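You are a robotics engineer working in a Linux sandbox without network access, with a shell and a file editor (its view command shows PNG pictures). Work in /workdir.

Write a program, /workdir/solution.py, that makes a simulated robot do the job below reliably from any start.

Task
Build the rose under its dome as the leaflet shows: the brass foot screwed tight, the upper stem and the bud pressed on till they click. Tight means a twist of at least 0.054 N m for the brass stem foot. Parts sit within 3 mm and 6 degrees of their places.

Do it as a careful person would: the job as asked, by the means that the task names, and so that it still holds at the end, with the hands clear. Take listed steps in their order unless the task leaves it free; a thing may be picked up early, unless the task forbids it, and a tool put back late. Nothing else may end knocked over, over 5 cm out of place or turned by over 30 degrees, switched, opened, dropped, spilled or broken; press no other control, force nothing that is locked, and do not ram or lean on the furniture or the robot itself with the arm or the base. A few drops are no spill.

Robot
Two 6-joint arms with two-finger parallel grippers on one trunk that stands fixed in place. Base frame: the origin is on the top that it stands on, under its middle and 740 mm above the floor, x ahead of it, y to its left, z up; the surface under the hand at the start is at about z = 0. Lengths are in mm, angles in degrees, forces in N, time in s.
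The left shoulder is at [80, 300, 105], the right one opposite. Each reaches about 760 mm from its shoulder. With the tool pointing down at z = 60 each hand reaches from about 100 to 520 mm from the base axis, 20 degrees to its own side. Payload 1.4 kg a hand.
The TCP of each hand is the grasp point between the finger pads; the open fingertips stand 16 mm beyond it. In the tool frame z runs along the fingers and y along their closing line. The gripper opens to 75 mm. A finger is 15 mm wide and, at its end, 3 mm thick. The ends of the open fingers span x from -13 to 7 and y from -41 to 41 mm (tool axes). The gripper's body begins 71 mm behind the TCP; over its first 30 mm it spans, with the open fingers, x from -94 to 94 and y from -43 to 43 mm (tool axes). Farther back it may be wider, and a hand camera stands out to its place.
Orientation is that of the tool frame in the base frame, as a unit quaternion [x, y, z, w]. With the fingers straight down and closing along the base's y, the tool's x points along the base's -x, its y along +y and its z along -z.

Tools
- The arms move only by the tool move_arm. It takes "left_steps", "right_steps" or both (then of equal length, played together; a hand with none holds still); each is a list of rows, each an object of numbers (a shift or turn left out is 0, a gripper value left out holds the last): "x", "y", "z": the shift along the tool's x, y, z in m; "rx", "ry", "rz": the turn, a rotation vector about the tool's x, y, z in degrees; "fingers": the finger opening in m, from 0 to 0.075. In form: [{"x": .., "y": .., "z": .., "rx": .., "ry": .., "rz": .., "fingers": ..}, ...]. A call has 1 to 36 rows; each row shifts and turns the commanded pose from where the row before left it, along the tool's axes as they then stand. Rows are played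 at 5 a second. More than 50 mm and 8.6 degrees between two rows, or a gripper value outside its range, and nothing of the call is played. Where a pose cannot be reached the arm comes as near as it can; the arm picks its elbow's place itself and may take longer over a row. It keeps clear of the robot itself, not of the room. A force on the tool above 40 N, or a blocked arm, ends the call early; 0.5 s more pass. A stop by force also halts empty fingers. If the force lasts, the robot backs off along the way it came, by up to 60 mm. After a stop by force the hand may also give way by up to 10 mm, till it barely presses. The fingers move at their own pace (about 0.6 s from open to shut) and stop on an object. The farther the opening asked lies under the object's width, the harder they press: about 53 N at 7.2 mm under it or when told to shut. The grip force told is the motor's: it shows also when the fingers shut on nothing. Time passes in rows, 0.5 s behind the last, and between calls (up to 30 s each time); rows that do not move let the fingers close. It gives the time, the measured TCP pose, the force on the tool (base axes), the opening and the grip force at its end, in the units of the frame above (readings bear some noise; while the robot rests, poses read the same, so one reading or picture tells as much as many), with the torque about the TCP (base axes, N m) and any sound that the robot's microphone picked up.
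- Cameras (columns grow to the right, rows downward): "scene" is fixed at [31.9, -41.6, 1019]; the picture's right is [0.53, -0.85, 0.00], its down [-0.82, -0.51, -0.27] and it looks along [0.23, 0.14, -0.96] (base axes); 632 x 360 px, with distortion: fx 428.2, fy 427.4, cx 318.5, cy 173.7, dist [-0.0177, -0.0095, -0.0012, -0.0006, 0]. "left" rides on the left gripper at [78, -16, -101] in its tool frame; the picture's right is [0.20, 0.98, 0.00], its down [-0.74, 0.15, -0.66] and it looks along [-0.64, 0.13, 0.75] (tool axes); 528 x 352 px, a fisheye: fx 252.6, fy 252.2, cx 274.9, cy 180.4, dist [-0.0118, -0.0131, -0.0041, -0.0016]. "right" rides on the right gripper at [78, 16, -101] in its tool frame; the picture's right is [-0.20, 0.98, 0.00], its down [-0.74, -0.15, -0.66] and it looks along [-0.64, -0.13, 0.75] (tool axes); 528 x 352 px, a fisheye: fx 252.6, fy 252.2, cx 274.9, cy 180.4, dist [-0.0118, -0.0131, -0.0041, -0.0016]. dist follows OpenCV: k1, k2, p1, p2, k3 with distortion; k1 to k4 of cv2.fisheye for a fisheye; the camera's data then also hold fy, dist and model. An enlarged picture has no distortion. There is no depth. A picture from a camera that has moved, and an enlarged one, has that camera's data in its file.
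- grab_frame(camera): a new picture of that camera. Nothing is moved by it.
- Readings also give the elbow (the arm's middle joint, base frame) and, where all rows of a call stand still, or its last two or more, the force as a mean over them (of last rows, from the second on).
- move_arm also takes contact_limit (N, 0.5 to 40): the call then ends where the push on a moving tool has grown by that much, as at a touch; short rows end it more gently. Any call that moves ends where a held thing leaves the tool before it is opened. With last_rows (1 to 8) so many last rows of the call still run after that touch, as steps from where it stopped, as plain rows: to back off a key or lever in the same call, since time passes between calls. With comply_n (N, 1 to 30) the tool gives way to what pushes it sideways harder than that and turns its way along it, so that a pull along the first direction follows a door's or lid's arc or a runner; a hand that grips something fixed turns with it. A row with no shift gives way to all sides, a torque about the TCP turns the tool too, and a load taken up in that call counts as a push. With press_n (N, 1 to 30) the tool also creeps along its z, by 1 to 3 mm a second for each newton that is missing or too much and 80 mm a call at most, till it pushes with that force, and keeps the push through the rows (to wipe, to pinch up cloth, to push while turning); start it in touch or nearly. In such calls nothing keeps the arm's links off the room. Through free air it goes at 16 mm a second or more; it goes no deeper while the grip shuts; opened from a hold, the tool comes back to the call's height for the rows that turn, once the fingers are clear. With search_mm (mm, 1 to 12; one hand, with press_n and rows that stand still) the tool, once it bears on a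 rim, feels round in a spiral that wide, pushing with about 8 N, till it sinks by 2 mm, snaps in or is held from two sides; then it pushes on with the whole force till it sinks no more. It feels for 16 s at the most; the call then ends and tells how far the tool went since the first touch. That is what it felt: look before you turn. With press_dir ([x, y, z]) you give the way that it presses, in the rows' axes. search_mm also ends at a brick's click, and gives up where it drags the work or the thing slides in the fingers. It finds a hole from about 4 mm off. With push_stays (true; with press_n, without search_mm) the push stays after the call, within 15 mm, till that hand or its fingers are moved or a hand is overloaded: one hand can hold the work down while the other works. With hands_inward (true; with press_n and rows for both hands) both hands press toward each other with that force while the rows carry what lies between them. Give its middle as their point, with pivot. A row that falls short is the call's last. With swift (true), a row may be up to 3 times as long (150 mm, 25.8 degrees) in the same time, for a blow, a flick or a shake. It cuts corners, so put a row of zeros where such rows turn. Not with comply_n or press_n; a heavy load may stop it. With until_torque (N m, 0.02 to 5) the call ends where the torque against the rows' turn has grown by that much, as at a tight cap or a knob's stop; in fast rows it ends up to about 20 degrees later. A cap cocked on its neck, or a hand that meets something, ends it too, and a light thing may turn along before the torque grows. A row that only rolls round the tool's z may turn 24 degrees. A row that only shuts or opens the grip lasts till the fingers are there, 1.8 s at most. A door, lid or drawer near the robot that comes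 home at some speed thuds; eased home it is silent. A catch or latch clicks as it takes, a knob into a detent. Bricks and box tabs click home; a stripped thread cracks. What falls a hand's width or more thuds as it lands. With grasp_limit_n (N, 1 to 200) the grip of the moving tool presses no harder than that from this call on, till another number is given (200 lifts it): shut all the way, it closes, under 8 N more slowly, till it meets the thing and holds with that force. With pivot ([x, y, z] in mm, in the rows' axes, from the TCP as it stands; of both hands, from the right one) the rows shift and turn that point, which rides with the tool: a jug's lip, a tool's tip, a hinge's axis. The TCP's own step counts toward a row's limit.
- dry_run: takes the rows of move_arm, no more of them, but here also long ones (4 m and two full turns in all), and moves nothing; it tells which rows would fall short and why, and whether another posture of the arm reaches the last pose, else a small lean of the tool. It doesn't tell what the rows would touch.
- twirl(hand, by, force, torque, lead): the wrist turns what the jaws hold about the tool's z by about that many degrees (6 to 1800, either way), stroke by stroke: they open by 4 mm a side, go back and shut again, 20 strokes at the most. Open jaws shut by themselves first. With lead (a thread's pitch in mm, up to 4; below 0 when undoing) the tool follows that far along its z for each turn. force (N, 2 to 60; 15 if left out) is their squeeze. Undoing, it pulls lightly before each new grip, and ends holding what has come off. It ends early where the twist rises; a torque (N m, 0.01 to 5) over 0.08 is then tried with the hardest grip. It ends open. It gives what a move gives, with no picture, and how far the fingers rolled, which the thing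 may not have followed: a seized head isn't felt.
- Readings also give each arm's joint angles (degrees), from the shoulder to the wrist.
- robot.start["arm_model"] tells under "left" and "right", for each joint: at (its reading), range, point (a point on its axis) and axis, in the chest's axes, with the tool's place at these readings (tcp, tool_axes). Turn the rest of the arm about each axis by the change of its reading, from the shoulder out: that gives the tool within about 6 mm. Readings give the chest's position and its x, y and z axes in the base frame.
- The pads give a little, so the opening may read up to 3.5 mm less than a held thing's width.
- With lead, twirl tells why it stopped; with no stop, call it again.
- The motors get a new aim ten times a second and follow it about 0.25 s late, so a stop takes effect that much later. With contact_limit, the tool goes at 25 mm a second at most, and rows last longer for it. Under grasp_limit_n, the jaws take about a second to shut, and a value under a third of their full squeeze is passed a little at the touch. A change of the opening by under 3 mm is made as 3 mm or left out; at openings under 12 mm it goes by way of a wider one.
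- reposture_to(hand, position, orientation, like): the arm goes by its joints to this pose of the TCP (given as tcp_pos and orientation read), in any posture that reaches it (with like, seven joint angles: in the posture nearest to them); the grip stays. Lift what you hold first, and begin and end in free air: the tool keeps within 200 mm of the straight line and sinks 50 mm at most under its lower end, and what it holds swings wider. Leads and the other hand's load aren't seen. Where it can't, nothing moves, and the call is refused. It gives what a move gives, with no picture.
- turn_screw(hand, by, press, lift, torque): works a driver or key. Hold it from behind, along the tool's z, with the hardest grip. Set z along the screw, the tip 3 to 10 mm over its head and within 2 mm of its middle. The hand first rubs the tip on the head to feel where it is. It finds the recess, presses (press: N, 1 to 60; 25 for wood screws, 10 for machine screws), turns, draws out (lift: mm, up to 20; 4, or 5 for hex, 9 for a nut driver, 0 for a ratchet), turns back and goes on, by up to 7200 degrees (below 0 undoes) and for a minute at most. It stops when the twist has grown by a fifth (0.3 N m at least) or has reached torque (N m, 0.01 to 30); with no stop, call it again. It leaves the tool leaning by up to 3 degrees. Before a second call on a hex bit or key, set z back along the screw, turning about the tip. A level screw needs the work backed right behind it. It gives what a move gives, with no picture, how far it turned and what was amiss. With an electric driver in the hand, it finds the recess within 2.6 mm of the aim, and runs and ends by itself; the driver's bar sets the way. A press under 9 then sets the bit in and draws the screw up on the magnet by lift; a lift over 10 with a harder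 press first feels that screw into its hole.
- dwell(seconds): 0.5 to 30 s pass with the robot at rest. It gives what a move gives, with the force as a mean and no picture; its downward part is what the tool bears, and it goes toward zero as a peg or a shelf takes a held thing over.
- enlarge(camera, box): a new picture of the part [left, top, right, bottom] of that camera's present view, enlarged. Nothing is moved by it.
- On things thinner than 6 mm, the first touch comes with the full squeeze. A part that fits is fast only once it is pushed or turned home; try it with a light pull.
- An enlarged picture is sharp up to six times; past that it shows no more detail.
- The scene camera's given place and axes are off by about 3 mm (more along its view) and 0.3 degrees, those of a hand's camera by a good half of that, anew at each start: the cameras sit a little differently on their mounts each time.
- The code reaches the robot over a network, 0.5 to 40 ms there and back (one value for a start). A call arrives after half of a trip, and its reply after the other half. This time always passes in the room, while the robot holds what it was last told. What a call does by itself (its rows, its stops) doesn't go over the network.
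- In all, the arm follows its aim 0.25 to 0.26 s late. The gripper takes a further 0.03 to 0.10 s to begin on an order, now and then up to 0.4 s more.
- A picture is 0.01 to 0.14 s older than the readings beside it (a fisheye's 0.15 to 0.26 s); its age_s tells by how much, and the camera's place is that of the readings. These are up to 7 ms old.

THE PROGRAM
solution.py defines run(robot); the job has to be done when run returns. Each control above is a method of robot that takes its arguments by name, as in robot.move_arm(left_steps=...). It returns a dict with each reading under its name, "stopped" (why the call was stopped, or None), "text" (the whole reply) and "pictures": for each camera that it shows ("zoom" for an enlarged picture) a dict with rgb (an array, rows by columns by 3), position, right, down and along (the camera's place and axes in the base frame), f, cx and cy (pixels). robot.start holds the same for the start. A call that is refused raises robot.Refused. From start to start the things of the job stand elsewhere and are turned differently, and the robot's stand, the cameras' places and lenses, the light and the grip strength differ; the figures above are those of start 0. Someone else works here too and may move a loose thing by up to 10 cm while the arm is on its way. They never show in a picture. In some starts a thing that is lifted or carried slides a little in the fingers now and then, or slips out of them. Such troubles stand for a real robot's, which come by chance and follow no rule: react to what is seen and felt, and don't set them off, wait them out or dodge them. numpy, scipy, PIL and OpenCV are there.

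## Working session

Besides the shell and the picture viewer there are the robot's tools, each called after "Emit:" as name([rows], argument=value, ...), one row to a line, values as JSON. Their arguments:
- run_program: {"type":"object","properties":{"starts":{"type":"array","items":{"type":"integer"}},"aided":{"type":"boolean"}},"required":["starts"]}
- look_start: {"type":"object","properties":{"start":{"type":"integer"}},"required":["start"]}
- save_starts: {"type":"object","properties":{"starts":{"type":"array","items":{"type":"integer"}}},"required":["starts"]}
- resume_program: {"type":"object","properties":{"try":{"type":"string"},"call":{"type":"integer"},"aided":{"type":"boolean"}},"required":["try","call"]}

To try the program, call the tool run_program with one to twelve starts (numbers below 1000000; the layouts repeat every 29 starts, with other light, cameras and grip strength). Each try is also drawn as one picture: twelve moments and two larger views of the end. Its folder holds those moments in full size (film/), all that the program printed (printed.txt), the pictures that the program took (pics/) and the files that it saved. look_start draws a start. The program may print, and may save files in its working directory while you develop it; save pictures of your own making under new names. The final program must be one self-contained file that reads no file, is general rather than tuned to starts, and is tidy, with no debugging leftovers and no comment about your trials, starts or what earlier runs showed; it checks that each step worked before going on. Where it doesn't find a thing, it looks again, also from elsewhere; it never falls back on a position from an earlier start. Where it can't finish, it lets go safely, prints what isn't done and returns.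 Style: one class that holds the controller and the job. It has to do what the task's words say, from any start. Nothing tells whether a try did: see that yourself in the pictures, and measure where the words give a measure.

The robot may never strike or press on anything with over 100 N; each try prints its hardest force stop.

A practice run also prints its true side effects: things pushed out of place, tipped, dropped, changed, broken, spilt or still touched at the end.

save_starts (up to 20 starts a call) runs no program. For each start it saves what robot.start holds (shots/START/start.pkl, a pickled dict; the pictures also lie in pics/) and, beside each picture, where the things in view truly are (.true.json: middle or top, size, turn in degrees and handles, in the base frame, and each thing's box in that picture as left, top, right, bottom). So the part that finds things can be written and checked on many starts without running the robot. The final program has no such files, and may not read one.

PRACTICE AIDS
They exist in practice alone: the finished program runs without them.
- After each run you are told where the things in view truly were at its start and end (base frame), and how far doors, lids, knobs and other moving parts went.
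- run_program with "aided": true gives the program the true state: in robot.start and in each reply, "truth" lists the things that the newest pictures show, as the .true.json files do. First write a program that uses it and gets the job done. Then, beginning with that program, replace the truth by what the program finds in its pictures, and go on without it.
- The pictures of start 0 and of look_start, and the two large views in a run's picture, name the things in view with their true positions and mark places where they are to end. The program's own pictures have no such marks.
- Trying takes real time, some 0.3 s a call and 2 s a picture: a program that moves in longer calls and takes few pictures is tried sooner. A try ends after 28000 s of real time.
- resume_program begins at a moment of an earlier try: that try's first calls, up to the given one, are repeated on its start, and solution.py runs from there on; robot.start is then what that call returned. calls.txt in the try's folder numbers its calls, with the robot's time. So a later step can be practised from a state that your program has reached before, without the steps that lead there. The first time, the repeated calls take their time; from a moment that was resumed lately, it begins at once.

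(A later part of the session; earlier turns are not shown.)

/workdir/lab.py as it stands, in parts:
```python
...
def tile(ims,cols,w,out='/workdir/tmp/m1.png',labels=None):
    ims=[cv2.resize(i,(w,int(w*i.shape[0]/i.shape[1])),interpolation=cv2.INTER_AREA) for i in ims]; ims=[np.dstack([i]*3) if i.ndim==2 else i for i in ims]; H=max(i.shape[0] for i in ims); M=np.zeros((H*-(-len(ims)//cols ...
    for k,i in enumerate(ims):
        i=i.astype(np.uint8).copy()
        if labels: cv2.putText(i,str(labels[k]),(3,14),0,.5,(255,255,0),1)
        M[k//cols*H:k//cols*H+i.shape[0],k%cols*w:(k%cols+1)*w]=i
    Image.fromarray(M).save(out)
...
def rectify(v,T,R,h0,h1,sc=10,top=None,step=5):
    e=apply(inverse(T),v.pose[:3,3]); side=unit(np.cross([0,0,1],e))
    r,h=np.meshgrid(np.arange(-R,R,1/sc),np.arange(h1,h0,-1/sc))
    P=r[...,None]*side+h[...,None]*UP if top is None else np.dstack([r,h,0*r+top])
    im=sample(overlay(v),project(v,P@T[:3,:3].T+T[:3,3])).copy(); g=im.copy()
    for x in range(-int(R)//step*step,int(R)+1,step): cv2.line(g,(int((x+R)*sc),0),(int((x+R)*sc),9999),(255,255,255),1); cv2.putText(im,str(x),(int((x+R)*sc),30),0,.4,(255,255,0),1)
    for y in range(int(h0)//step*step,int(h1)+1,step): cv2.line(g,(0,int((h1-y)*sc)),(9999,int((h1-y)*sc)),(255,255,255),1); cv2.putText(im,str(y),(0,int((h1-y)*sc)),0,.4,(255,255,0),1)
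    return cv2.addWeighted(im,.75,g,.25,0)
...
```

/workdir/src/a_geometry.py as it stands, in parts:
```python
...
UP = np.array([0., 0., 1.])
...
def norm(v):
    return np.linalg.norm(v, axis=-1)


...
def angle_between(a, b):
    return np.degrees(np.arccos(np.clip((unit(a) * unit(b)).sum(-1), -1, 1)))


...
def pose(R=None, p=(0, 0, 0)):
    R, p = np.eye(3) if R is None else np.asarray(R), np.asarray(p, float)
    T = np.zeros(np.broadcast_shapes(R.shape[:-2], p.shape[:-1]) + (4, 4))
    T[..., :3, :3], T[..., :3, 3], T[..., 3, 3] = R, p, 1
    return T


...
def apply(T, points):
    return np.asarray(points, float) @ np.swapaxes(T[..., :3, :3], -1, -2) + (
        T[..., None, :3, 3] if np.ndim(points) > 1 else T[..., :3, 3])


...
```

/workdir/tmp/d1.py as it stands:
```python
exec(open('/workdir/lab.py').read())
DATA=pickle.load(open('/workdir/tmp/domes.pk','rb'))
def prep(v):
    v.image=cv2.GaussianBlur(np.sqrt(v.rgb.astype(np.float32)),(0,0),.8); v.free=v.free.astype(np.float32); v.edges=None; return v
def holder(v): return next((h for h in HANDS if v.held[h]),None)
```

View /workdir/tmp/m1.png

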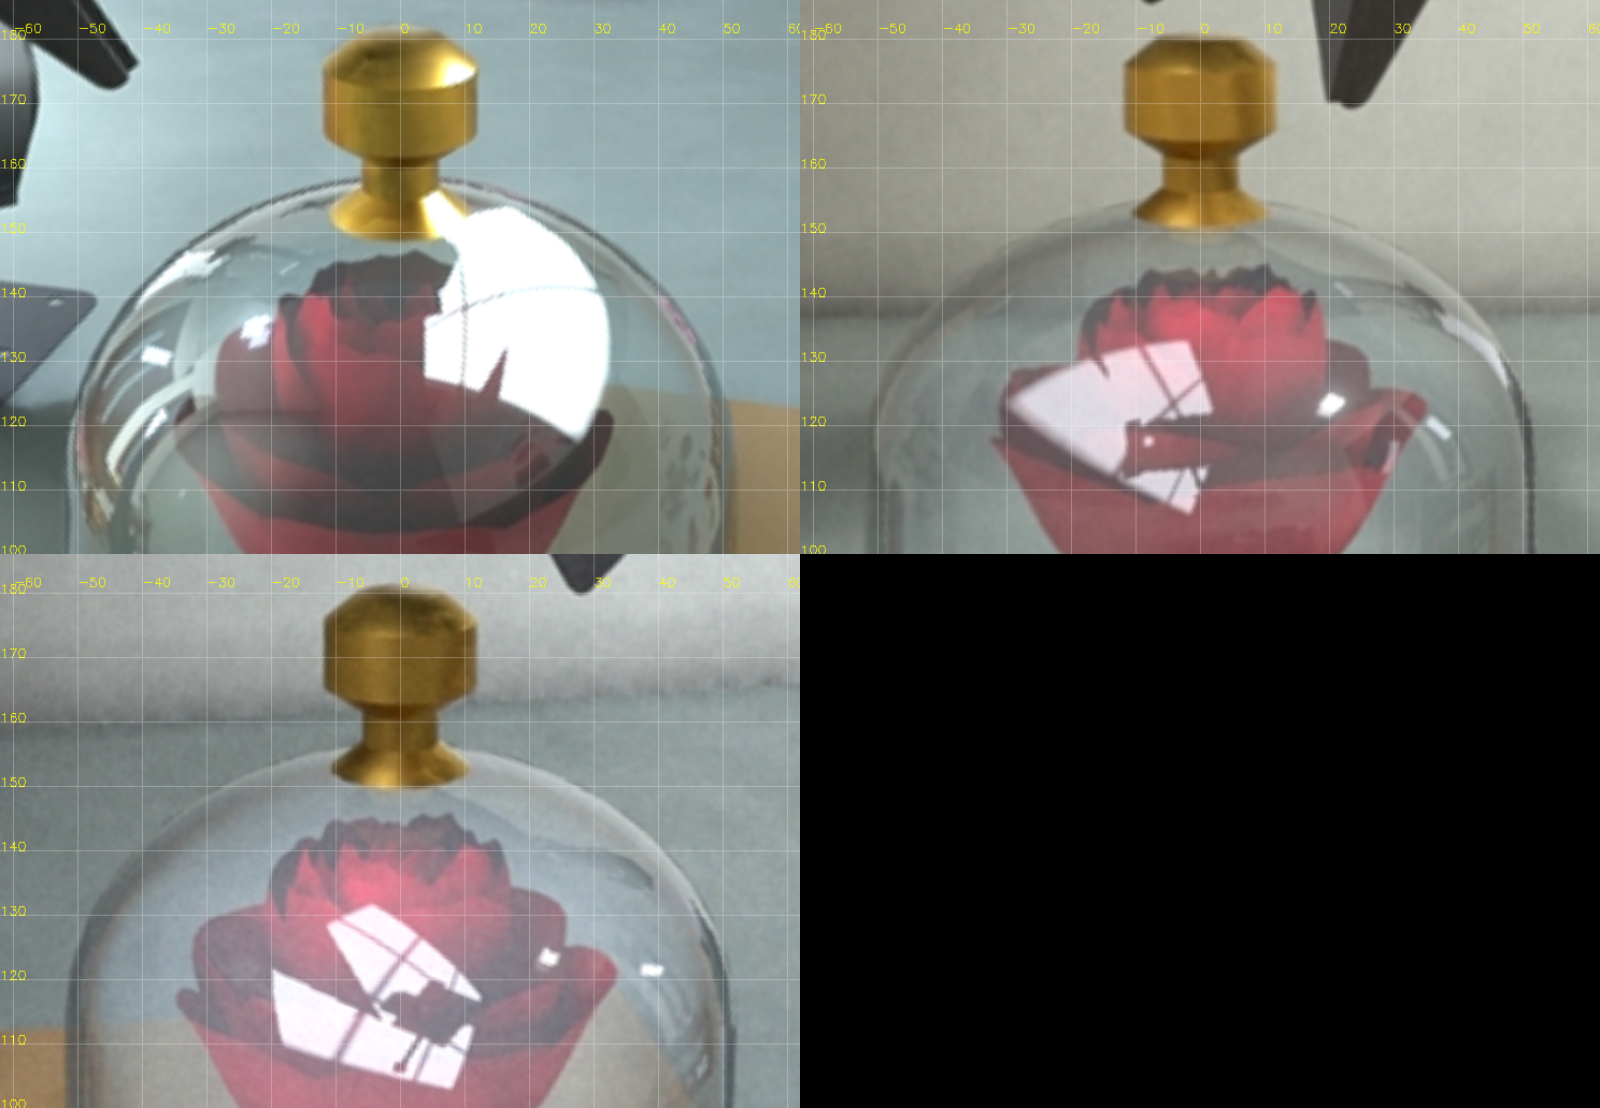

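```bash
cd /workdir && cat lab.py | head -120; cat dev.py; python -c "
exec(open('/workdir/tmp/d1.py').read())
for i,v in enumerate(DATA):
    if v.run=='045_start30' or v.run=='045_start32': print(i,v.run,v.kind,v.next,holder(v),v.hand, v.things.get('dome',np.eye(4))[:3,3].round(1))
print(vars(DATA[5]).keys()); print(DATA[5].truth)
"
```

```text
# offline helpers: the program's source plus loaders for saved views
import sys,os,json,glob,builtins
sys.path.insert(0,'/workdir'); import build
_src=build.source().replace("open('dev.log','w')","open('/workdir/tmp/dev.log','w')"); exec(compile(_src,'solution','exec'))
from PIL import Image
def rundir(n,s=None): return sorted(glob.glob('/workdir/runs/%03d_start%s'%(n,'*' if s is None else s)))[0]
def views(d,kind=None,calls=None):
    out=[]; pics=[(f,json.load(open(f))) for f in sorted(glob.glob(d+'/pics/*.json'),key=lambda f:int(os.path.basename(f).split('_')[0])) if 'true' not in f and not os.path.basename(f).startswith('000')]
    for f in sorted(glob.glob(d+'/view*.pk')):
        v=pickle.load(open(f,'rb'))
        while pics:
            pf,c=pics.pop(0)
            if abs(c['f']-v['f'])<1e-6 and abs(c['cx']-v['centre'][0])<1e-6: break
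        if kind and (v['dist'] is None)!=(kind=='zoom') or calls is not None and v['call'] not in calls: continue
        c['rgb']=np.array(Image.open(pf.replace('.json','.png')).convert('RGB')); w=RoseBuilder.picture_view(c,v['pose']); vars(w).update(v); w.rgb=c['rgb']; w.file=pf
        mask_fingers(w,w.tool,w.opening); out.append(w)
    return out
def overlay(view,items=(),sc=1,gain=True):
    im=view.image**2 if not hasattr(view,'rgb') else view.rgb.astype(float); im=np.clip(im*(min(3,150/np.percentile(im,70)) if gain else 1),0,255).astype(np.uint8); im=cv2.resize(im,None,fx=sc,fy=sc,interpolation=cv2.INTER_CUBIC)
    for shape,T in items:
        _,uv,_,rim=outline(view,shape,T,3/sc**.5)
        for (u,v),r in zip((uv+.5)*sc-.5,rim):
            if abs(u)<1e4 and abs(v)<1e4: cv2.circle(im,(int(round(u)),int(round(v))),0,(0,255,255) if r else (255,0,255),-1)
    return im
def tile(ims,cols,w,out='/workdir/tmp/m1.png',labels=None):
    ims=[cv2.resize(i,(w,int(w*i.shape[0]/i.shape[1])),interpolation=cv2.INTER_AREA) for i in ims]; ims=[np.dstack([i]*3) if i.ndim==2 else i for i in ims]; H=max(i.shape[0] for i in ims); M=np.zeros((H*-(-len(ims)//cols),w*cols,3),np.uint8)
    for k,i in enumerate(ims):
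        i=i.astype(np.uint8).copy()
        if labels: cv2.putText(i,str(labels[k]),(3,14),0,.5,(255,255,0),1)
        M[k//cols*H:k//cols*H+i.shape[0],k%cols*w:(k%cols+1)*w]=i
    Image.fromarray(M).save(out)
def tagged(n,name):
    d=rundir(n); tags=pickle.load(open(d+'/tags.pk','rb')); return [v for v in views(d,'zoom') if tags.get(v.call)==name]
def triangulate(vs,px):
    A=np.zeros((3,3));b=np.zeros(3)
    for v,p in zip(vs,px):
        if p is None: continue
        d=v.pose[:3,:3]@unit(np.r_[(np.array(p)-v.centre)/v.f,1]); P=np.eye(3)-np.outer(d,d); A+=P; b+=P@v.pose[:3,3]
    return np.linalg.solve(A,b)
def rectify(v,T,R,h0,h1,sc=10,top=None,step=5):
    e=apply(inverse(T),v.pose[:3,3]); side=unit(np.cross([0,0,1],e))
    r,h=np.meshgrid(np.arange(-R,R,1/sc),np.arange(h1,h0,-1/sc))
    P=r[...,None]*side+h[...,None]*UP if top is None else np.dstack([r,h,0*r+top])
    im=sample(overlay(v),project(v,P@T[:3,:3].T+T[:3,3])).copy(); g=im.copy()
    for x in range(-int(R)//step*step,int(R)+1,step): cv2.line(g,(int((x+R)*sc),0),(int((x+R)*sc),9999),(255,255,255),1); cv2.putText(im,str(x),(int((x+R)*sc),30),0,.4,(255,255,0),1)
    for y in range(int(h0)//step*step,int(h1)+1,step): cv2.line(g,(0,int((h1-y)*sc)),(9999,int((h1-y)*sc)),(255,255,255),1); cv2.putText(im,str(y),(0,int((h1-y)*sc)),0,.4,(255,255,0),1)
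    return cv2.addWeighted(im,.75,g,.25,0)
def joint(vs,Ts,mk,par,free,widths=(4,3,2,1.5,1,1,.8),spread=None):
    """per-view poses (prior: the given ones) + shape parameters"""
    par=dict(par); Ts=list(Ts); P=[T.copy() for T in Ts]; n=len(vs); p0=dict(par)
    for w in widths:
        sh=solid(mk(par)); H=np.zeros((6*n+len(free),)*2); g=np.zeros(len(H)); qs=[]
        for i,v in enumerate(vs):
            T=Ts[i]; mid=apply(T,[0,0,sh.middle]); pts,px,ac,rim=outline(v,sh,T,2); s=visible(v,px); pts,px,ac=pts[s],px[s],ac[s]
            sl=np.stack([((project(v,pts+.01*e)-px)*ac).sum(1)/.01 for e in np.eye(3)],1); J=np.zeros((len(px),len(H))); J[:,6*i:6*i+6]=np.c_[sl,np.radians(np.cross(pts-mid,sl))]
            loc=apply(inverse(T),pts); rh=np.c_[np.hypot(loc[:,0],loc[:,1]),loc[:,2]]; pr=sh.profile; d=np.diff(pr,axis=0)
            t=np.clip(((rh[:,None]-pr[:-1])*d).sum(-1)/((d*d).sum(-1)+1e-9),0,1); k=norm(pr[:-1]+t[...,None]*d-rh[:,None]).argmin(1); t=t[np.arange(len(k)),k][:,None]
            for j,f in enumerate(free):
                dp=(np.array(mk({**par,f:par[f]+.01}),float)-pr)/.01; m=dp[k]*(1-t)+dp[k+1]*t
                J[:,6*n+j]=((np.c_[unit(loc[:,:2])*m[:,:1],m[:,1]]@T[:3,:3].T)*sl).sum(1)
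            off,st=edges_near(v.image,px,ac,int(2.5*w+2)); m=st*np.exp(-.5*(off/w)**2); tot=m.sum(1); wt=tot/(tot+.15)*np.minimum(tot,1)/(1.5*max(w,1))**2
            H+=J.T@(J*wt[:,None]); g+=J.T@(wt*(m*off).sum(1)/(tot+1e-9)); F=inverse(covariance(1,1,.5) if spread is None else spread); qs.append(m.max(1).mean())
            H[6*i:6*i+6,6*i:6*i+6]+=F*4; g[6*i:6*i+6]+=4*F@np.r_[apply(P[i],[0,0,sh.middle])-mid,rotvec(P[i][:3,:3]@T[:3,:3].T)]
        for j,f in enumerate(free): H[6*n+j,6*n+j]+=1; g[6*n+j]+=p0[f]-par[f]
        x=np.linalg.solve(H,g); c=np.array([0,0,sh.middle])
        for i in range(n):
            R=rotation(x[6*i+3:6*i+6])@Ts[i][:3,:3]; Ts[i]=pose(R,apply(Ts[i],c)+x[6*i:6*i+3]-R@c)
        for j,f in enumerate(free): par[f]+=x[6*n+j]
        M=axis_pose(np.mean([T[:3,2] for T in Ts],0),np.mean([T[:3,3] for T in Ts],0)); P=[pose(swing(T[:3,2],M[:3,2])@T[:3,:3],M[:3,3]) for T in Ts]
    print('q',np.array(qs),' '.join('%s=%.2f'%(f,par[f]) for f in free)); print('mean',M[:3,3],M[:3,2],'scatter',np.std([T[:3,3] for T in Ts],0))
    return Ts,par

S39=(29,31,32,33,35,36,37,39,40,41,42,43)
def tagged39(s,name):
    d=rundir(39,s); tags=pickle.load(open(d+'/tags.pk','rb')); return [v for v in views(d,'zoom',[c for c,t in tags.items() if t==name])]
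def load39(s,far=False):
    """builder with the new calibration + all views re-posed"""
    d=rundir(39,s); f=d+'/cp_cal.pk'; b=restore(None,f if os.path.exists(f) and not far else d+'/cp_far.pk'); tags=pickle.load(open(d+'/tags.pk','rb'))
    r=pickle.load(open('/workdir/shots/%d/start.pkl'%(s-29),'rb')); keep=b.readings; b.readings=r; b.first={h:b.joint_readings(h) for h in HANDS}; b.readings=keep
    for g in pickle.load(open('/workdir/tmp/G.pk','rb')):
        if g[0]==s: b.mount[g[1]]=g[2]
    b.calibrate(); vs=views(d)
    for v in vs:
        v.tag=tags.get(v.call); v.pose=b.camera(v.hand,v.links,b.errors[v.hand]); v.tool=b.tool(v.hand,v.links+b.deviation(v.hand,v.links,b.errors[v.hand]))
        v.free[:]=0; v.free[3:-3,3:-3]=1; mask_fingers(v,v.tool,v.opening)
    b.glances=[v for v in vs if v.dist is not None]; b.truth0=b.glances[-1].truth
    return b,vs
def get39(s):
    st,vs=pickle.load(open('/workdir/tmp/s%d.pk'%s,'rb')); b=RoseBuilder.__new__(RoseBuilder); vars(b).update(st)
    for v in vs: v.image=cv2.GaussianBlur(np.sqrt(v.rgb.astype(np.float32)),(0,0),.8); v.free=v.free.astype(np.float32); v.paints=None
    return b,vs
def truth_of(s):
    t={}
    for f in glob.glob('/workdir/shots/%d/pics/*.true.json'%s):
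        d=json.load(open(f))
        for x in (d if isinstance(d,list) else d.get('things',d.get('truth',[]))): t[NAMES.get(x['name'],x['name'])]=x
    return t
def mock(s):
    """builder on a saved start, things from the truth, arms at HOME"""
    b=RoseBuilder(SimpleNamespace(start=pickle.load(open('/workdir/shots/%d/start.pkl'%s,'rb')))); b.truth=truth_of(s); b.true_things(); b.ceiling=0
    for n,t in b.truth.items():
        if n in PARTS:
            c=np.array(t['centre'],float); R=turn(2,t['yaw'])@turn(1,t['tilt']); b.things[n]=pose(R,c-R@[0,0,PARTS[n].middle])
    for h in HANDS: b.read[h]=HOME.copy(); b.readings[h+'_grip_width']=30
    return b
def state(n,s,call):
    """the builder as it was at the last picture up to a call"""
    d=rundir(n,s); cps=sorted((pickle.load(open(f,'rb'))[0],f) for f in glob.glob(d+'/cp_*.pk'))
    b=restore(None,([f for c,f in cps if c<=call] or [cps[0][1]])[-1])
    for f in sorted(glob.glob(d+'/view*.pk')):
        if int(f[-7:-3])<=call:
            v=pickle.load(open(f,'rb')); h=v['hand']; b.read[h]=v['links']; b.aim[h]=v['links']; b.readings[h+'_grip_width']=v['opening']
            b.things,b.held,b.built=v['things'],v['held'],v['built']
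    return b


# ======== development only ========
import pickle, time, sys, traceback, os
np.set_printoptions(precision=2, suppress=True, linewidth=220)
NAMES = {'round plinth':'plinth','moss ring':'moss','brass stem foot':'foot','leaf trio':'leaf','upper stem':'stem','petal cup':'cup','inner bud':'bud','clear dome':'dome'}
LOG = open('dev.log','w'); COUNT=[0,0]; CALLS=[]
def note(self,*a,level=1):
    s='%3d %5.0f '%(COUNT[0],self.readings.get('clock',0))+' '.join('%.2f'%x if isinstance(x,(float,np.floating)) else str(x) for x in a)
    LOG.write((' ' if level>1 else '')+s+'\n'); LOG.flush()
    if level<1: print(s[:110])
def show(self,view,items=(),label=''):
    im=np.clip(view.image**2*np.where(view.free>0.99,1,.6)[...,None],0,255); im=np.clip(im*min(3,150/np.percentile(im,70)),0,255).astype(np.uint8).copy()
    for shape,T in items:
        try: _,uv,_,rim=outline(view,shape,T,3)
        except Exception: continue
        for (u,v),r in zip(uv,rim):
            if abs(u)<1e4 and abs(v)<1e4: cv2.circle(im,(int(round(u)),int(round(v))),0,(0,255,255) if r else (255,0,255),-1)
    cv2.putText(im,label,(4,im.shape[0]-8),0,.55,(255,255,0),1); COUNT[1]+=1
    cv2.imwrite('v%04d_%03d_%s.jpg'%(COUNT[0],COUNT[1],label.split(' ')[0]),im[...,::-1],[1,88])
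def report(self,what,name,view,fit,T):
    U=T if fit is None else fit.pose
    self.show(view,[(PARTS[name],U)],'%s-%s %s'%(what.split(' ')[0],name,'none' if fit is None else '%.2f %.2f'%(fit.quality,getattr(fit,'likeness',0))))
    self.note(what,name,view.hand,*(['NONE',T[:3,3]] if fit is None else ['q',fit.quality,'like',float(getattr(fit,'likeness',0)),'shown',float(fit.shown),U[:3,3],'tilt',float(tilt_of(U)),'shift',U[:3,3]-T[:3,3],'turn',float(angle_between(U[:3,2],T[:3,2]))]))
RoseBuilder.note=note; RoseBuilder.show=show; RoseBuilder.report=report
_call=RoseBuilder.call
def call(self,tool,**k):
    COUNT[0]+=1; r=_call(self,tool,**k)
    if 'truth' in r or 'truth' in self.readings:
        self.truth={**getattr(self,'truth',{}),**{NAMES.get(t['name'],t['name']):t for t in r.get('truth',[])}}
    extra=[l for l in r['text'].split('\n') if l and l.split(':')[0] not in self.readings and not l.startswith(('clock','chest','truth','left joints','right joints')) and 'times; it has' not in l]
    if extra and tool not in('grab_frame','enlarge'): self.note('TEXT',tool,' | '.join(extra)[:400])
    return r
RoseBuilder.call=call
_take=RoseBuilder.take
def take(self,*a,**k):
    v=_take(self,*a,**k); v.call=COUNT[0]; v.tool=self.tool(v.hand); v.opening=self.opening(v.hand)
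    pickle.dump(dict({a:b for a,b in vars(v).items() if a not in('image','free','edges','paints')},things=dict(self.things),held=dict(self.held),built=list(self.built),board=self.board,truth=getattr(self,'truth',None),errors=self.errors[v.hand]),open('view%04d.pk'%COUNT[0],'wb'))
    return v
RoseBuilder.take=take
def checkpoint(self,name):
    st={a:([] if a=='glances' else b) for a,b in vars(self).items() if a!='robot'}; pickle.dump((COUNT[0],st),open('cp_%s.pk'%name,'wb')); self.note('checkpoint',name,COUNT[0])
RoseBuilder.checkpoint=checkpoint
def restore(robot,path):
    n,st=pickle.load(open(path,'rb')); pm,pv=RoseBuilder.picture_mount,RoseBuilder.__dict__['picture_view']
    RoseBuilder.picture_mount=RoseBuilder.picture_view=lambda *a:None
    b=RoseBuilder(SimpleNamespace(start={**st['readings'],'pictures':dict(left=0,right=0)})); RoseBuilder.picture_mount,RoseBuilder.picture_view=pm,pv
    vars(b).update(st); b.robot=robot; COUNT[0]=n; return b
def true_things(self):
    out={}
    for n,t in self.truth.items():
        c=np.array(t['centre'],float)
        if n in PARTS: out[n]=pose(None,[c[0],c[1],round(t['foot_top_z'][0]/9)*9.]) if t['tilt']<45 else None
        if n=='rose dome board': self.board=pose(turn(2,t['yaw']+90),[c[0],c[1],0])
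        if n=='rose dome leaflet': self.leaflet=leaflet_pose(pose(turn(2,t['yaw']+90),[c[0]-96,c[1],0]))
    return out
RoseBuilder.true_things=true_things
MOVES=[]
_follow=RoseBuilder.follow
def follow(self,hand,path,*a,**k):
    dirs=self.lead(hand,path)[1]; q0=self.links(hand); r=_follow(self,hand,path,*a,**k)
    J=jacobian(hand,self.read[hand]); tq=J[:3].T@np.array(self.readings[hand+'_ft_force'])*.057296+J[3:].T@np.array(self.readings[hand+'_moment'])
    MOVES.append(dict(hand=hand,call=COUNT[0],goal=self.as_read(hand,np.array(path[-1])),q0=q0,links=self.links(hand),read=self.read[hand],aim=self.aim[hand],dirs=dirs,tq=tq,n=len(path),bias=self.biased[hand],drag=self.drag[hand],kw=k,held=self.held[hand] and self.held[hand].name))
    return r
RoseBuilder.follow=follow
def tr(b,*ns): return ' '.join('%s %s z%s yaw %s tilt %s;'%(n,b.truth[n]['centre'],b.truth[n]['foot_top_z'],b.truth[n]['yaw'],b.truth[n]['tilt']) for n in ns)
def fresh(b):
    n=RoseBuilder.picture_mount,RoseBuilder.__dict__['picture_view']; RoseBuilder.picture_mount=RoseBuilder.picture_view=lambda *a:None
    c=RoseBuilder(SimpleNamespace(start={**b.readings,'pictures':dict(left=0,right=0)})); RoseBuilder.picture_mount,RoseBuilder.picture_view=n
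    b.drag,b.doubt=c.drag,c.doubt
    for h in HANDS: b.anchor(h)
def warm(b,h,n=8):
    for k in range(n): b.follow(h,np.linspace(b.joints(h),b.joints(h)+(-1)**k*np.array([1,-1,-1,1,1,1.]),3)[1:])
    print(b.drag[h].T)
39 045_start30 measure {'pose': array([[  -0.05,   -0.06,    1.  ,  265.1 ],
       [   0.99,   -0.17,    0.04, -210.33],
       [   0.16,    0.98,    0.07,  190.25],
       [   0.  ,    0.  ,    0.  ,    1.  ]]), 'f': 280.9, 'centre': array([329.2, 432.7]), 'dist': None, 'hand': 'right', 'links': array([ 16.53, -19.99, 119.2 ,  27.7 ,  93.28,   6.92]), 'call': 943, 'tool': array([[  -0.59,   -0.18,    0.79,  393.49],
       [  -0.11,    0.98,    0.14, -204.73],
       [  -0.8 ,    0.  ,   -0.6 ,  192.92],
       [   0.  ,    0.  ,    0.  ,    1.  ]]), 'opening': 44.2, 'things': {'plinth': array([[  1.  ,   0.  ,   0.01, 310.32],
       [  0.  ,   1.  ,  -0.01, -63.32],
       [ -0.01,   0.01,   1.  ,   9.3 ],
       [  0.  ,   0.  ,   0.  ,   1.  ]]), 'dome': array([[   1.  ,   -0.  ,   -0.  ,  405.56],
       [   0.  ,    1.  ,   -0.  , -203.04],
       [   0.  ,    0.  ,    1.  ,   10.66],
       [   0.  ,    0.  ,    0.  ,    1.  ]]), 'moss': array([[  1.  ,   0.  ,   0.01, 310.46],
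       [  0.  ,   1.  ,  -0.01, -63.49],
       [ -0.01,   0.01,   1.  ,  32.4 ],
       [  0.  ,   0.  ,   0.  ,   1.  ]]), 'foot': array([[  1.  ,   0.  ,   0.01, 310.54],
       [  0.  ,   1.  ,  -0.01, -63.59],
       [ -0.01,   0.01,   1.  ,  45.3 ],
       [  0.  ,   0.  ,   0.  ,   1.  ]]), 'leaf': array([[  1.  ,   0.  ,   0.01, 310.76],
< truncated lines 208-1244 >
...03,  0.67,  2.31, -1.19,  0.07,  0.1 , -0.51, -0.16,  0.03,  0.03,  0.05,  0.06,  0.12, -0.5 ,  1.02, -0.58,  0.14, -1.27])} right left [0. 0. 0.]
66 045_start32 load {'pose': array([[  0.93,   0.12,   0.34, 221.72],
       [  0.36,  -0.26,  -0.9 , 280.59],
       [ -0.02,   0.96,  -0.29, 290.84],
       [  0.  ,   0.  ,   0.  ,   1.  ]]), 'f': 917.9, 'centre': array([400.6, 776.3]), 'dist': None, 'hand': 'left', 'links': array([ 23.59, -15.87,  90.62,  81.37,  64.23, -50.  ]), 'call': 1221, 'tool': array([[ -0.12,   0.98,   0.17, 263.9 ],
       [  0.84,   0.19,  -0.5 , 166.87],
       [ -0.52,   0.08,  -0.85, 247.66],
       [  0.  ,   0.  ,   0.  ,   1.  ]]), 'opening': 28.1, 'things': {'plinth': array([[  1.  ,   0.  ,  -0.  , 275.24],
       [  0.  ,   1.  ,   0.  ,  11.39],
       [  0.  ,  -0.  ,   1.  ,   9.11],
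       [  0.  ,   0.  ,   0.  ,   1.  ]]), 'moss': array([[  1.  ,   0.  ,  -0.  , 275.22],
       [  0.  ,   1.  ,   0.  ,  11.43],
       [  0.  ,  -0.  ,   1.  ,  32.21],
       [  0.  ,   0.  ,   0.  ,   1.  ]]), 'foot': array([[  1.  ,   0.  ,  -0.  , 275.21],
       [  0.  ,   1.  ,   0.  ,  11.45],
       [  0.  ,  -0.  ,   1.  ,  45.11],
       [  0.  ,   0.  ,   0.  ,   1.  ]]), 'leaf': array([[  1.  ,   0.  ,  -0.  , 275.19],
       [  0.  ,   1.  ,   0.  ,  11.52],
       [  0.  ,  -0.  ,   1.  ,  81.31],
       [  0.  ,   0.  ,   0.  ,   1.  ]]), 'stem': array([[  1.  ,   0.  ,  -0.  , 275.19],
       [  0.  ,   1.  ,   0.  ,  11.54],
       [  0.  ,  -0.  ,   1.  ,  91.81],
       [  0.  ,   0.  ,   0.  ,   1.  ]]), 'cup': array([[  1.  ,   0.  ,  -0.  , 275.17],
       [  0.  ,   1.  ,   0.  ,  11.59],
       [  0.  ,  -0.  ,   1.  , 119.61],
       [  0.  ,   0.  ,   0.  ,   1.  ]]), 'bud': array([[  1.  ,   0.  ,  -0.  , 275.16],
       [  0.  ,   1.  ,   0.  ,  11.6 ],
       [  0.  ,  -0.  ,   1.  , 126.61],
       [  0.  ,   0.  ,   0.  ,   1.  ]])}, 'held': {'left': None, 'right': namespace(name='dome', pose=array([[ -0.52,  -0.31,  -0.8 , 141.59],
       [ -0.51,   0.86,  -0.01,  -1.92],
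       [  0.69,   0.4 ,  -0.61, 104.29],
       [  0.  ,   0.  ,   0.  ,   1.  ]]), taken=array([[ -0.52,  -0.31,  -0.79, 143.63],
       [ -0.51,   0.86,  -0.01,  -3.92],
       [  0.69,   0.4 ,  -0.61, 103.16],
       [  0.  ,   0.  ,   0.  ,   1.  ]]), grip=namespace(height=171, depth=6, width=22.5, opening=44, force=200, release=44), rest=array([[1., 0., 0., 0.],
       [0., 1., 0., 0.],
       [0., 0., 1., 0.],
       [0., 0., 0., 1.]]), worn=1)}, 'built': ['moss', 'foot', 'leaf', 'stem', 'cup', 'bud'], 'board': array([[  1.  ,  -0.07,   0.  , 304.  ],
       [  0.07,   1.  ,   0.  ,  14.  ],
       [  0.  ,   0.  ,   1.  ,   0.  ],
       [  0.  ,   0.  ,   0.  ,   1.  ]]), 'truth': {'plinth': {'name': 'round plinth', 'centre': [275.0, 14.0, 32.0], 'size': [126.0, 126.0, 45.0], 'yaw': -89.0, 'tilt': 0, 'foot_top_z': [9.0, 54.0]}, 'moss': {'name': 'moss ring', 'centre': [276.0, 15.0, 38.0], 'size': [57.0, 57.0, 12.0], 'yaw': -65.0, 'tilt': 0, 'foot_top_z': [32.0, 44.0]}, 'leaf': {'name': 'leaf trio', 'centre': [276.0, 22.0, 88.0], 'size': [64.0, 70.0, 14.0], 'yaw': 85.0, 'tilt': 0, 'foot_top_z': [81.0, 95.0]}, 'cup': {'name': 'petal cup', 'centre': [275.0, 15.0, 133.0], 'size': [58.0, 56.0, 27.0], 'yaw': -6.0, 'tilt': 0, 'foot_top_z': [120.0, 147.0]}, 'dome': {'name': 'clear dome', 'centre': [274.0, 17.0, 167.0], 'size': [105.0, 105.0, 181.0], 'yaw': 4.0, 'tilt': 1, 'foot_top_z': [75.0, 258.0]}, 'foot': {'name': 'brass stem foot', 'centre': [275.0, 14.0, 73.0], 'size': [19.0, 19.0, 56.0], 'yaw': -126.0, 'tilt': 0, 'foot_top_z': [45.0, 101.0]}, 'stem': {'name': 'upper stem', 'centre': [275.0, 14.0, 114.0], 'size': [17.0, 17.0, 44.0], 'yaw': 171.0, 'tilt': 0, 'foot_top_z': [92.0, 136.0]}, 'bud': {'name': 'inner bud', 'centre': [275.0, 14.0, 147.0], 'size': [37.0, 37.0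, 41.0], 'yaw': 176.0, 'tilt': 0, 'foot_top_z': [126.0, 167.0]}, 'kraft stock box': {'name': 'kraft stock box', 'centre': [638.0, 354.0, 23.0], 'size': [72.0, 62.0, 46.0], 'yaw': -88.0, 'tilt': 0, 'foot_top_z': [0.0, 47.0]}, 'rose dome board': {'name': 'rose dome board', 'centre': [304.0, 14.0, 9.0], 'size': [620.0, 270.0, 18.0], 'yaw': -87.0, 'tilt': 0, 'foot_top_z': [0.0, 18.0]}, 'rose dome leaflet': {'name': 'rose dome leaflet', 'centre': [570.0, 0.0, 133.0], 'size': [420.0, 193.0, 265.0], 'yaw': -90.0, 'tilt': 0, 'foot_top_z': [0.0, 265.0]}}, 'errors': array([ 0.58,  0.67, -0.03,  0.67,  2.31, -1.19,  0.07,  0.1 , -0.51, -0.16,  0.03,  0.03,  0.05,  0.06,  0.12, -0.5 ,  1.02, -0.58,  0.14, -1.27])} right left [0. 0. 0.]
67 045_start32 load {'pose': array([[  0.93,   0.12,   0.34, 221.72],
       [  0.36,  -0.26,  -0.9 , 280.49],
       [ -0.02,   0.96,  -0.29, 290.62],
       [  0.  ,   0.  ,   0.  ,   1.  ]]), 'f': 917.9, 'centre': array([398.4, 776.3]), 'dist': None, 'hand': 'left', 'links': array([ 23.61, -15.84,  90.66,  81.37,  64.2 , -50.  ]), 'call': 1227, 'tool': array([[ -0.12,   0.98,   0.17, 263.8 ],
       [  0.84,   0.19,  -0.5 , 166.75],
       [ -0.52,   0.08,  -0.85, 247.37],
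       [  0.  ,   0.  ,   0.  ,   1.  ]]), 'opening': 28.1, 'things': {'plinth': array([[  1.  ,   0.  ,  -0.  , 275.32],
       [ -0.  ,   1.  ,   0.  ,  11.37],
       [  0.  ,  -0.  ,   1.  ,   9.11],
       [  0.  ,   0.  ,   0.  ,   1.  ]]), 'moss': array([[  1.  ,   0.  ,  -0.  , 275.3 ],
       [ -0.  ,   1.  ,   0.  ,  11.41],
       [  0.  ,  -0.  ,   1.  ,  32.21],
       [  0.  ,   0.  ,   0.  ,   1.  ]]), 'foot': array([[  1.  ,   0.  ,  -0.  , 275.29],
       [ -0.  ,   1.  ,   0.  ,  11.43],
       [  0.  ,  -0.  ,   1.  ,  45.11],
       [  0.  ,   0.  ,   0.  ,   1.  ]]), 'leaf': array([[  1.  ,   0.  ,  -0.  , 275.25],
       [ -0.  ,   1.  ,   0.  ,  11.49],
       [  0.  ,  -0.  ,   1.  ,  81.31],
       [  0.  ,   0.  ,   0.  ,   1.  ]]), 'stem': array([[  1.  ,   0.  ,  -0.  , 275.25],
       [ -0.  ,   1.  ,   0.  ,  11.51],
       [  0.  ,  -0.  ,   1.  ,  91.81],
       [  0.  ,   0.  ,   0.  ,   1.  ]]), 'cup': array([[  1.  ,   0.  ,  -0.  , 275.22],
       [ -0.  ,   1.  ,   0.  ,  11.56],
       [  0.  ,  -0.  ,   1.  , 119.61],
       [  0.  ,   0.  ,   0.  ,   1.  ]]), 'bud': array([[  1.  ,   0.  ,  -0.  , 275.21],
       [ -0.  ,   1.  ,   0.  ,  11.57],
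       [  0.  ,  -0.  ,   1.  , 126.61],
       [  0.  ,   0.  ,   0.  ,   1.  ]])}, 'held': {'left': None, 'right': namespace(name='dome', pose=array([[ -0.52,  -0.3 ,  -0.8 , 139.86],
       [ -0.51,   0.86,   0.01,  -2.17],
       [  0.69,   0.41,  -0.6 , 104.08],
       [  0.  ,   0.  ,   0.  ,   1.  ]]), taken=array([[ -0.52,  -0.3 ,  -0.8 , 139.86],
       [ -0.51,   0.86,   0.01,  -2.17],
       [  0.69,   0.41,  -0.6 , 104.08],
       [  0.  ,   0.  ,   0.  ,   1.  ]]), grip=namespace(height=171, depth=6, width=22.5, opening=44, force=200, release=44), rest=array([[1., 0., 0., 0.],
       [0., 1., 0., 0.],
       [0., 0., 1., 0.],
       [0., 0., 0., 1.]]), worn=1)}, 'built': ['moss', 'foot', 'leaf', 'stem', 'cup', 'bud'], 'board': array([[  1.  ,  -0.07,   0.  , 304.  ],
       [  0.07,   1.  ,   0.  ,  14.  ],
       [  0.  ,   0.  ,   1.  ,   0.  ],
       [  0.  ,   0.  ,   0.  ,   1.  ]]), 'truth': {'plinth': {'name': 'round plinth', 'centre': [275.0, 14.0, 32.0], 'size': [126.0, 126.0, 45.0], 'yaw': -89.0, 'tilt': 0, 'foot_top_z': [9.0, 54.0]}, 'moss': {'name': 'moss ring', 'centre': [276.0, 15.0, 38.0], 'size': [57.0, 57.0, 12.0], 'yaw': -65.0, 'tilt': 0, 'foot_top_z': [32.0, 44.0]}, 'leaf': {'name': 'leaf trio', 'centre': [276.0, 22.0, 88.0], 'size': [64.0, 70.0, 14.0], 'yaw': 85.0, 'tilt': 0, 'foot_top_z': [81.0, 95.0]}, 'cup': {'name': 'petal cup', 'centre': [275.0, 15.0, 133.0], 'size': [58.0, 56.0, 27.0], 'yaw': -6.0, 'tilt': 0, 'foot_top_z': [120.0, 147.0]}, 'dome': {'name': 'clear dome', 'centre': [275.0, 15.0, 129.0], 'size': [105.0, 105.0, 181.0], 'yaw': 4.0, 'tilt': 1, 'foot_top_z': [38.0, 221.0]}, 'foot': {'name': 'brass stem foot', 'centre': [275.0, 14.0, 73.0], 'size': [19.0, 19.0, 56.0], 'yaw': -126.0, 'tilt': 0, 'foot_top_z': [45.0, 101.0]},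 'stem': {'name': 'upper stem', 'centre': [275.0, 14.0, 114.0], 'size': [17.0, 17.0, 44.0], 'yaw': 171.0, 'tilt': 0, 'foot_top_z': [92.0, 136.0]}, 'bud': {'name': 'inner bud', 'centre': [275.0, 14.0, 147.0], 'size': [37.0, 37.0, 41.0], 'yaw': 176.0, 'tilt': 0, 'foot_top_z': [126.0, 167.0]}, 'kraft stock box': {'name': 'kraft stock box', 'centre': [638.0, 354.0, 23.0], 'size': [72.0, 62.0, 46.0], 'yaw': -88.0, 'tilt': 0, 'foot_top_z': [0.0, 47.0]}, 'rose dome board': {'name': 'rose dome board', 'centre': [304.0, 14.0, 9.0], 'size': [620.0, 270.0, 18.0], 'yaw': -87.0, 'tilt': 0, 'foot_top_z': [0.0, 18.0]}, 'rose dome leaflet': {'name': 'rose dome leaflet', 'centre': [570.0, 0.0, 133.0], 'size': [420.0, 193.0, 265.0], 'yaw': -90.0, 'tilt': 0, 'foot_top_z': [0.0, 265.0]}}, 'errors': array([ 0.58,  0.67, -0.03,  0.67,  2.31, -1.19,  0.07,  0.1 , -0.51, -0.16,  0.03,  0.03,  0.05,  0.06,  0.12, -0.5 ,  1.02, -0.58,  0.14, -1.27])} right left [0. 0. 0.]
68 045_start32 measure {'pose': array([[  0.51,  -0.03,   0.86, 187.99],
       [  0.71,  -0.55,  -0.44, 393.18],
       [  0.49,   0.83,  -0.26, 373.27],
       [  0.  ,   0.  ,   0.  ,   1.  ]]), 'f': 464.3, 'centre': array([889.8, 411.1]), 'dist': None, 'hand': 'left', 'links': array([ -1.29, -21.95,  80.13,  79.76,  88.99, -55.88]), 'call': 1239, 'tool': array([[ -0.43,   0.61,   0.66, 298.39],
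       [  0.83,   0.55,   0.03, 339.91],
       [ -0.34,   0.57,  -0.75, 333.85],
       [  0.  ,   0.  ,   0.  ,   1.  ]]), 'opening': 28.1, 'things': {'plinth': array([[  1.  ,   0.  ,  -0.  , 275.8 ],
       [ -0.  ,   1.  ,   0.  ,  11.65],
       [  0.  ,  -0.  ,   1.  ,   9.56],
       [  0.  ,   0.  ,   0.  ,   1.  ]]), 'moss': array([[  1.  ,   0.  ,  -0.  , 275.79],
       [ -0.  ,   1.  ,   0.  ,  11.72],
       [  0.  ,  -0.  ,   1.  ,  32.66],
       [  0.  ,   0.  ,   0.  ,   1.  ]]), 'foot': array([[  1.  ,   0.  ,  -0.  , 275.78],
       [ -0.  ,   1.  ,   0.  ,  11.75],
       [  0.  ,  -0.  ,   1.  ,  45.56],
       [  0.  ,   0.  ,   0.  ,   1.  ]]), 'leaf': array([[  1.  ,   0.  ,  -0.  , 275.77],
       [ -0.  ,   1.  ,   0.  ,  11.85],
       [  0.  ,  -0.  ,   1.  ,  81.76],
       [  0.  ,   0.  ,   0.  ,   1.  ]]), 'stem': array([[  1.  ,   0.  ,  -0.  , 275.76],
       [ -0.  ,   1.  ,   0.  ,  11.88],
       [  0.  ,  -0.  ,   1.  ,  92.26],
       [  0.  ,   0.  ,   0.  ,   1.  ]]), 'cup': array([[  1.  ,   0.  ,  -0.  , 275.75],
       [ -0.  ,   1.  ,   0.  ,  11.96],
       [  0.  ,  -0.  ,   1.  , 120.06],
       [  0.  ,   0.  ,   0.  ,   1.  ]]), 'bud': array([[  1.  ,   0.  ,  -0.  , 275.75],
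       [ -0.  ,   1.  ,   0.  ,  11.97],
       [  0.  ,  -0.  ,   1.  , 127.06],
       [  0.  ,   0.  ,   0.  ,   1.  ]]), 'dome': array([[  1.  ,   0.  ,  -0.  , 275.79],
       [ -0.  ,   1.  ,   0.  ,  11.69],
       [  0.  ,  -0.  ,   1.  ,  24.56],
       [  0.  ,   0.  ,   0.  ,   1.  ]])}, 'held': {'left': None, 'right': None}, 'built': ['moss', 'foot', 'leaf', 'stem', 'cup', 'bud', 'dome'], 'board': array([[  1.  ,  -0.07,   0.  , 304.  ],
       [  0.07,   1.  ,   0.  ,  14.  ],
       [  0.  ,   0.  ,   1.  ,   0.  ],
       [  0.  ,   0.  ,   0.  ,   1.  ]]), 'truth': {'plinth': {'name': 'round plinth', 'centre': [275.0, 14.0, 32.0], 'size': [126.0, 126.0, 45.0], 'yaw': -89.0, 'tilt': 0, 'foot_top_z': [9.0, 54.0]}, 'moss': {'name': 'moss ring', 'centre': [276.0, 15.0, 38.0], 'size': [57.0, 57.0, 12.0], 'yaw': -65.0, 'tilt': 0, 'foot_top_z': [32.0, 44.0]}, 'leaf': {'name': 'leaf trio', 'centre': [276.0, 22.0, 88.0], 'size': [64.0, 70.0, 14.0], 'yaw': 85.0, 'tilt': 0, 'foot_top_z': [81.0, 95.0]}, 'cup': {'name': 'petal cup', 'centre': [275.0, 15.0, 133.0], 'size': [58.0, 56.0, 27.0], 'yaw': -6.0, 'tilt': 0, 'foot_top_z': [120.0, 147.0]}, 'dome': {'name': 'clear dome', 'centre': [275.0, 14.0, 115.0], 'size': [105.0, 105.0, 181.0], 'yaw': 2.0, 'tilt': 0, 'foot_top_z': [24.0, 205.0]}, 'foot': {'name': 'brass stem foot', 'centre': [275.0, 14.0, 73.0], 'size': [19.0, 19.0, 56.0], 'yaw': -126.0, 'tilt': 0, 'foot_top_z': [45.0, 101.0]}, 'stem': {'name': 'upper stem', 'centre': [275.0, 14.0, 114.0], 'size': [17.0, 17.0, 44.0], 'yaw': 171.0, 'tilt': 0, 'foot_top_z': [92.0, 136.0]}, 'bud': {'name': 'inner bud', 'centre': [275.0, 14.0, 147.0], 'size': [37.0, 37.0, 41.0], 'yaw': 176.0, 'tilt': 0, 'foot_top_z': [126.0, 167.0]}, 'kraft stock box': {'name': 'kraft stock box',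 'centre': [638.0, 354.0, 23.0], 'size': [72.0, 62.0, 46.0], 'yaw': -88.0, 'tilt': 0, 'foot_top_z': [0.0, 47.0]}, 'rose dome board': {'name': 'rose dome board', 'centre': [304.0, 14.0, 9.0], 'size': [620.0, 270.0, 18.0], 'yaw': -87.0, 'tilt': 0, 'foot_top_z': [0.0, 18.0]}, 'rose dome leaflet': {'name': 'rose dome leaflet', 'centre': [570.0, 0.0, 133.0], 'size': [420.0, 193.0, 265.0], 'yaw': -90.0, 'tilt': 0, 'foot_top_z': [0.0, 265.0]}}, 'errors': array([ 0.58,  0.67, -0.03,  0.67,  2.31, -1.19,  0.07,  0.1 , -0.51, -0.16,  0.03,  0.03,  0.05,  0.06,  0.12, -0.5 ,  1.02, -0.58,  0.14, -1.27])} None left [275.8  11.7  24.7]
dict_keys(['image', 'free', 'edges', 'paints', 'pose', 'f', 'centre', 'dist', 'hand', 'links', 'call', 'tool', 'opening', 'things', 'held', 'built', 'board', 'truth', 'errors', 'rgb', 'file', 'kind', 'run', 'next'])
{'plinth': {'name': 'round plinth', 'centre': [289.0, 72.0, 32.0], 'size': [126.0, 126.0, 45.0], 'yaw': 89.0, 'tilt': 0, 'foot_top_z': [9.0, 54.0]}, 'moss': {'name': 'moss ring', 'centre': [289.0, 72.0, 38.0], 'size': [57.0, 57.0, 12.0], 'yaw': 10.0, 'tilt': 0, 'foot_top_z': [32.0, 44.0]}, 'leaf': {'name': 'leaf trio', 'centre': [285.0, 65.0, 88.0], 'size': [64.0, 70.0, 14.0], 'yaw': -122.0, 'tilt': 0, 'foot_top_z': [81.0, 95.0]}, 'cup': {'name': 'petal cup', 'centre': [289.0, 72.0, 133.0], 'size': [58.0, 56.0, 27.0], 'yaw': -151.0, 'tilt': 0, 'foot_top_z': [120.0, 147.0]}, 'dome': {'name': 'clear dome', 'centre': [290.0, 72.0, 275.0], 'size': [105.0, 105.0, 181.0], 'yaw': -95.0, 'tilt': 0, 'foot_top_z': [184.0, 366.0]}, 'foot': {'name': 'brass stem foot', 'centre': [289.0, 72.0, 73.0], 'size': [19.0, 19.0, 56.0], 'yaw': 46.0, 'tilt': 0, 'foot_top_z': [45.0, 101.0]}, 'stem': {'name': 'upper stem', 'centre': [289.0, 72.0, 114.0], 'size': [17.0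, 17.0, 44.0], 'yaw': 4.0, 'tilt': 0, 'foot_top_z': [92.0, 136.0]}, 'bud': {'name': 'inner bud', 'centre': [289.0, 72.0, 147.0], 'size': [37.0, 37.0, 41.0], 'yaw': -23.0, 'tilt': 0, 'foot_top_z': [126.0, 167.0]}, 'rose dome board': {'name': 'rose dome board', 'centre': [340.0, 55.0, 9.0], 'size': [620.0, 270.0, 18.0], 'yaw': -89.0, 'tilt': 0, 'foot_top_z': [0.0, 18.0]}, 'rose dome leaflet': {'name': 'rose dome leaflet', 'centre': [628.0, 102.0, 133.0], 'size': [420.0, 193.0, 265.0], 'yaw': -90.0, 'tilt': 0, 'foot_top_z': [0.0, 265.0]}, 'kraft stock box': {'name': 'kraft stock box', 'centre': [688.0, 404.0, 23.0], 'size': [72.0, 62.0, 46.0], 'yaw': -88.0, 'tilt': 0, 'foot_top_z': [0.0, 47.0]}}
```

```bash
cd /workdir && cat > tmp/d3.py <<'E'
exec(open('/workdir/tmp/d1.py').read())
import collections
ims=[];labs=[]
seen=collections.Counter()
for i,v in enumerate(DATA):
    h=holder(v)
    if v.kind=='load' and h and h!=v.hand:
        t=v.truth['dome']; z=t['foot_top_z'][0]
        if 30<z<50 and not seen[v.run]:
            seen[v.run]+=1; prep(v)
            c=np.array(t['centre'],float)-np.array(v.truth['plinth']['centre'])+apply(v.things['plinth'],[0,0,22.5])
            T=pose(None,c-90.5*UP); e=v.pose[:3,3]-T[:3,3]
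            ims.append(rectify(v,T,70,-45,50,5,step=1000)); labs.append('%s %d el %.0f d %.0f'%(v.run,i,90-angle_between(e,UP),norm(e)))
tile(ims[:9],3,620,labels=labs)
E
python tmp/d3.py 2>&1 | tail -5
```

```text
(no output)
```

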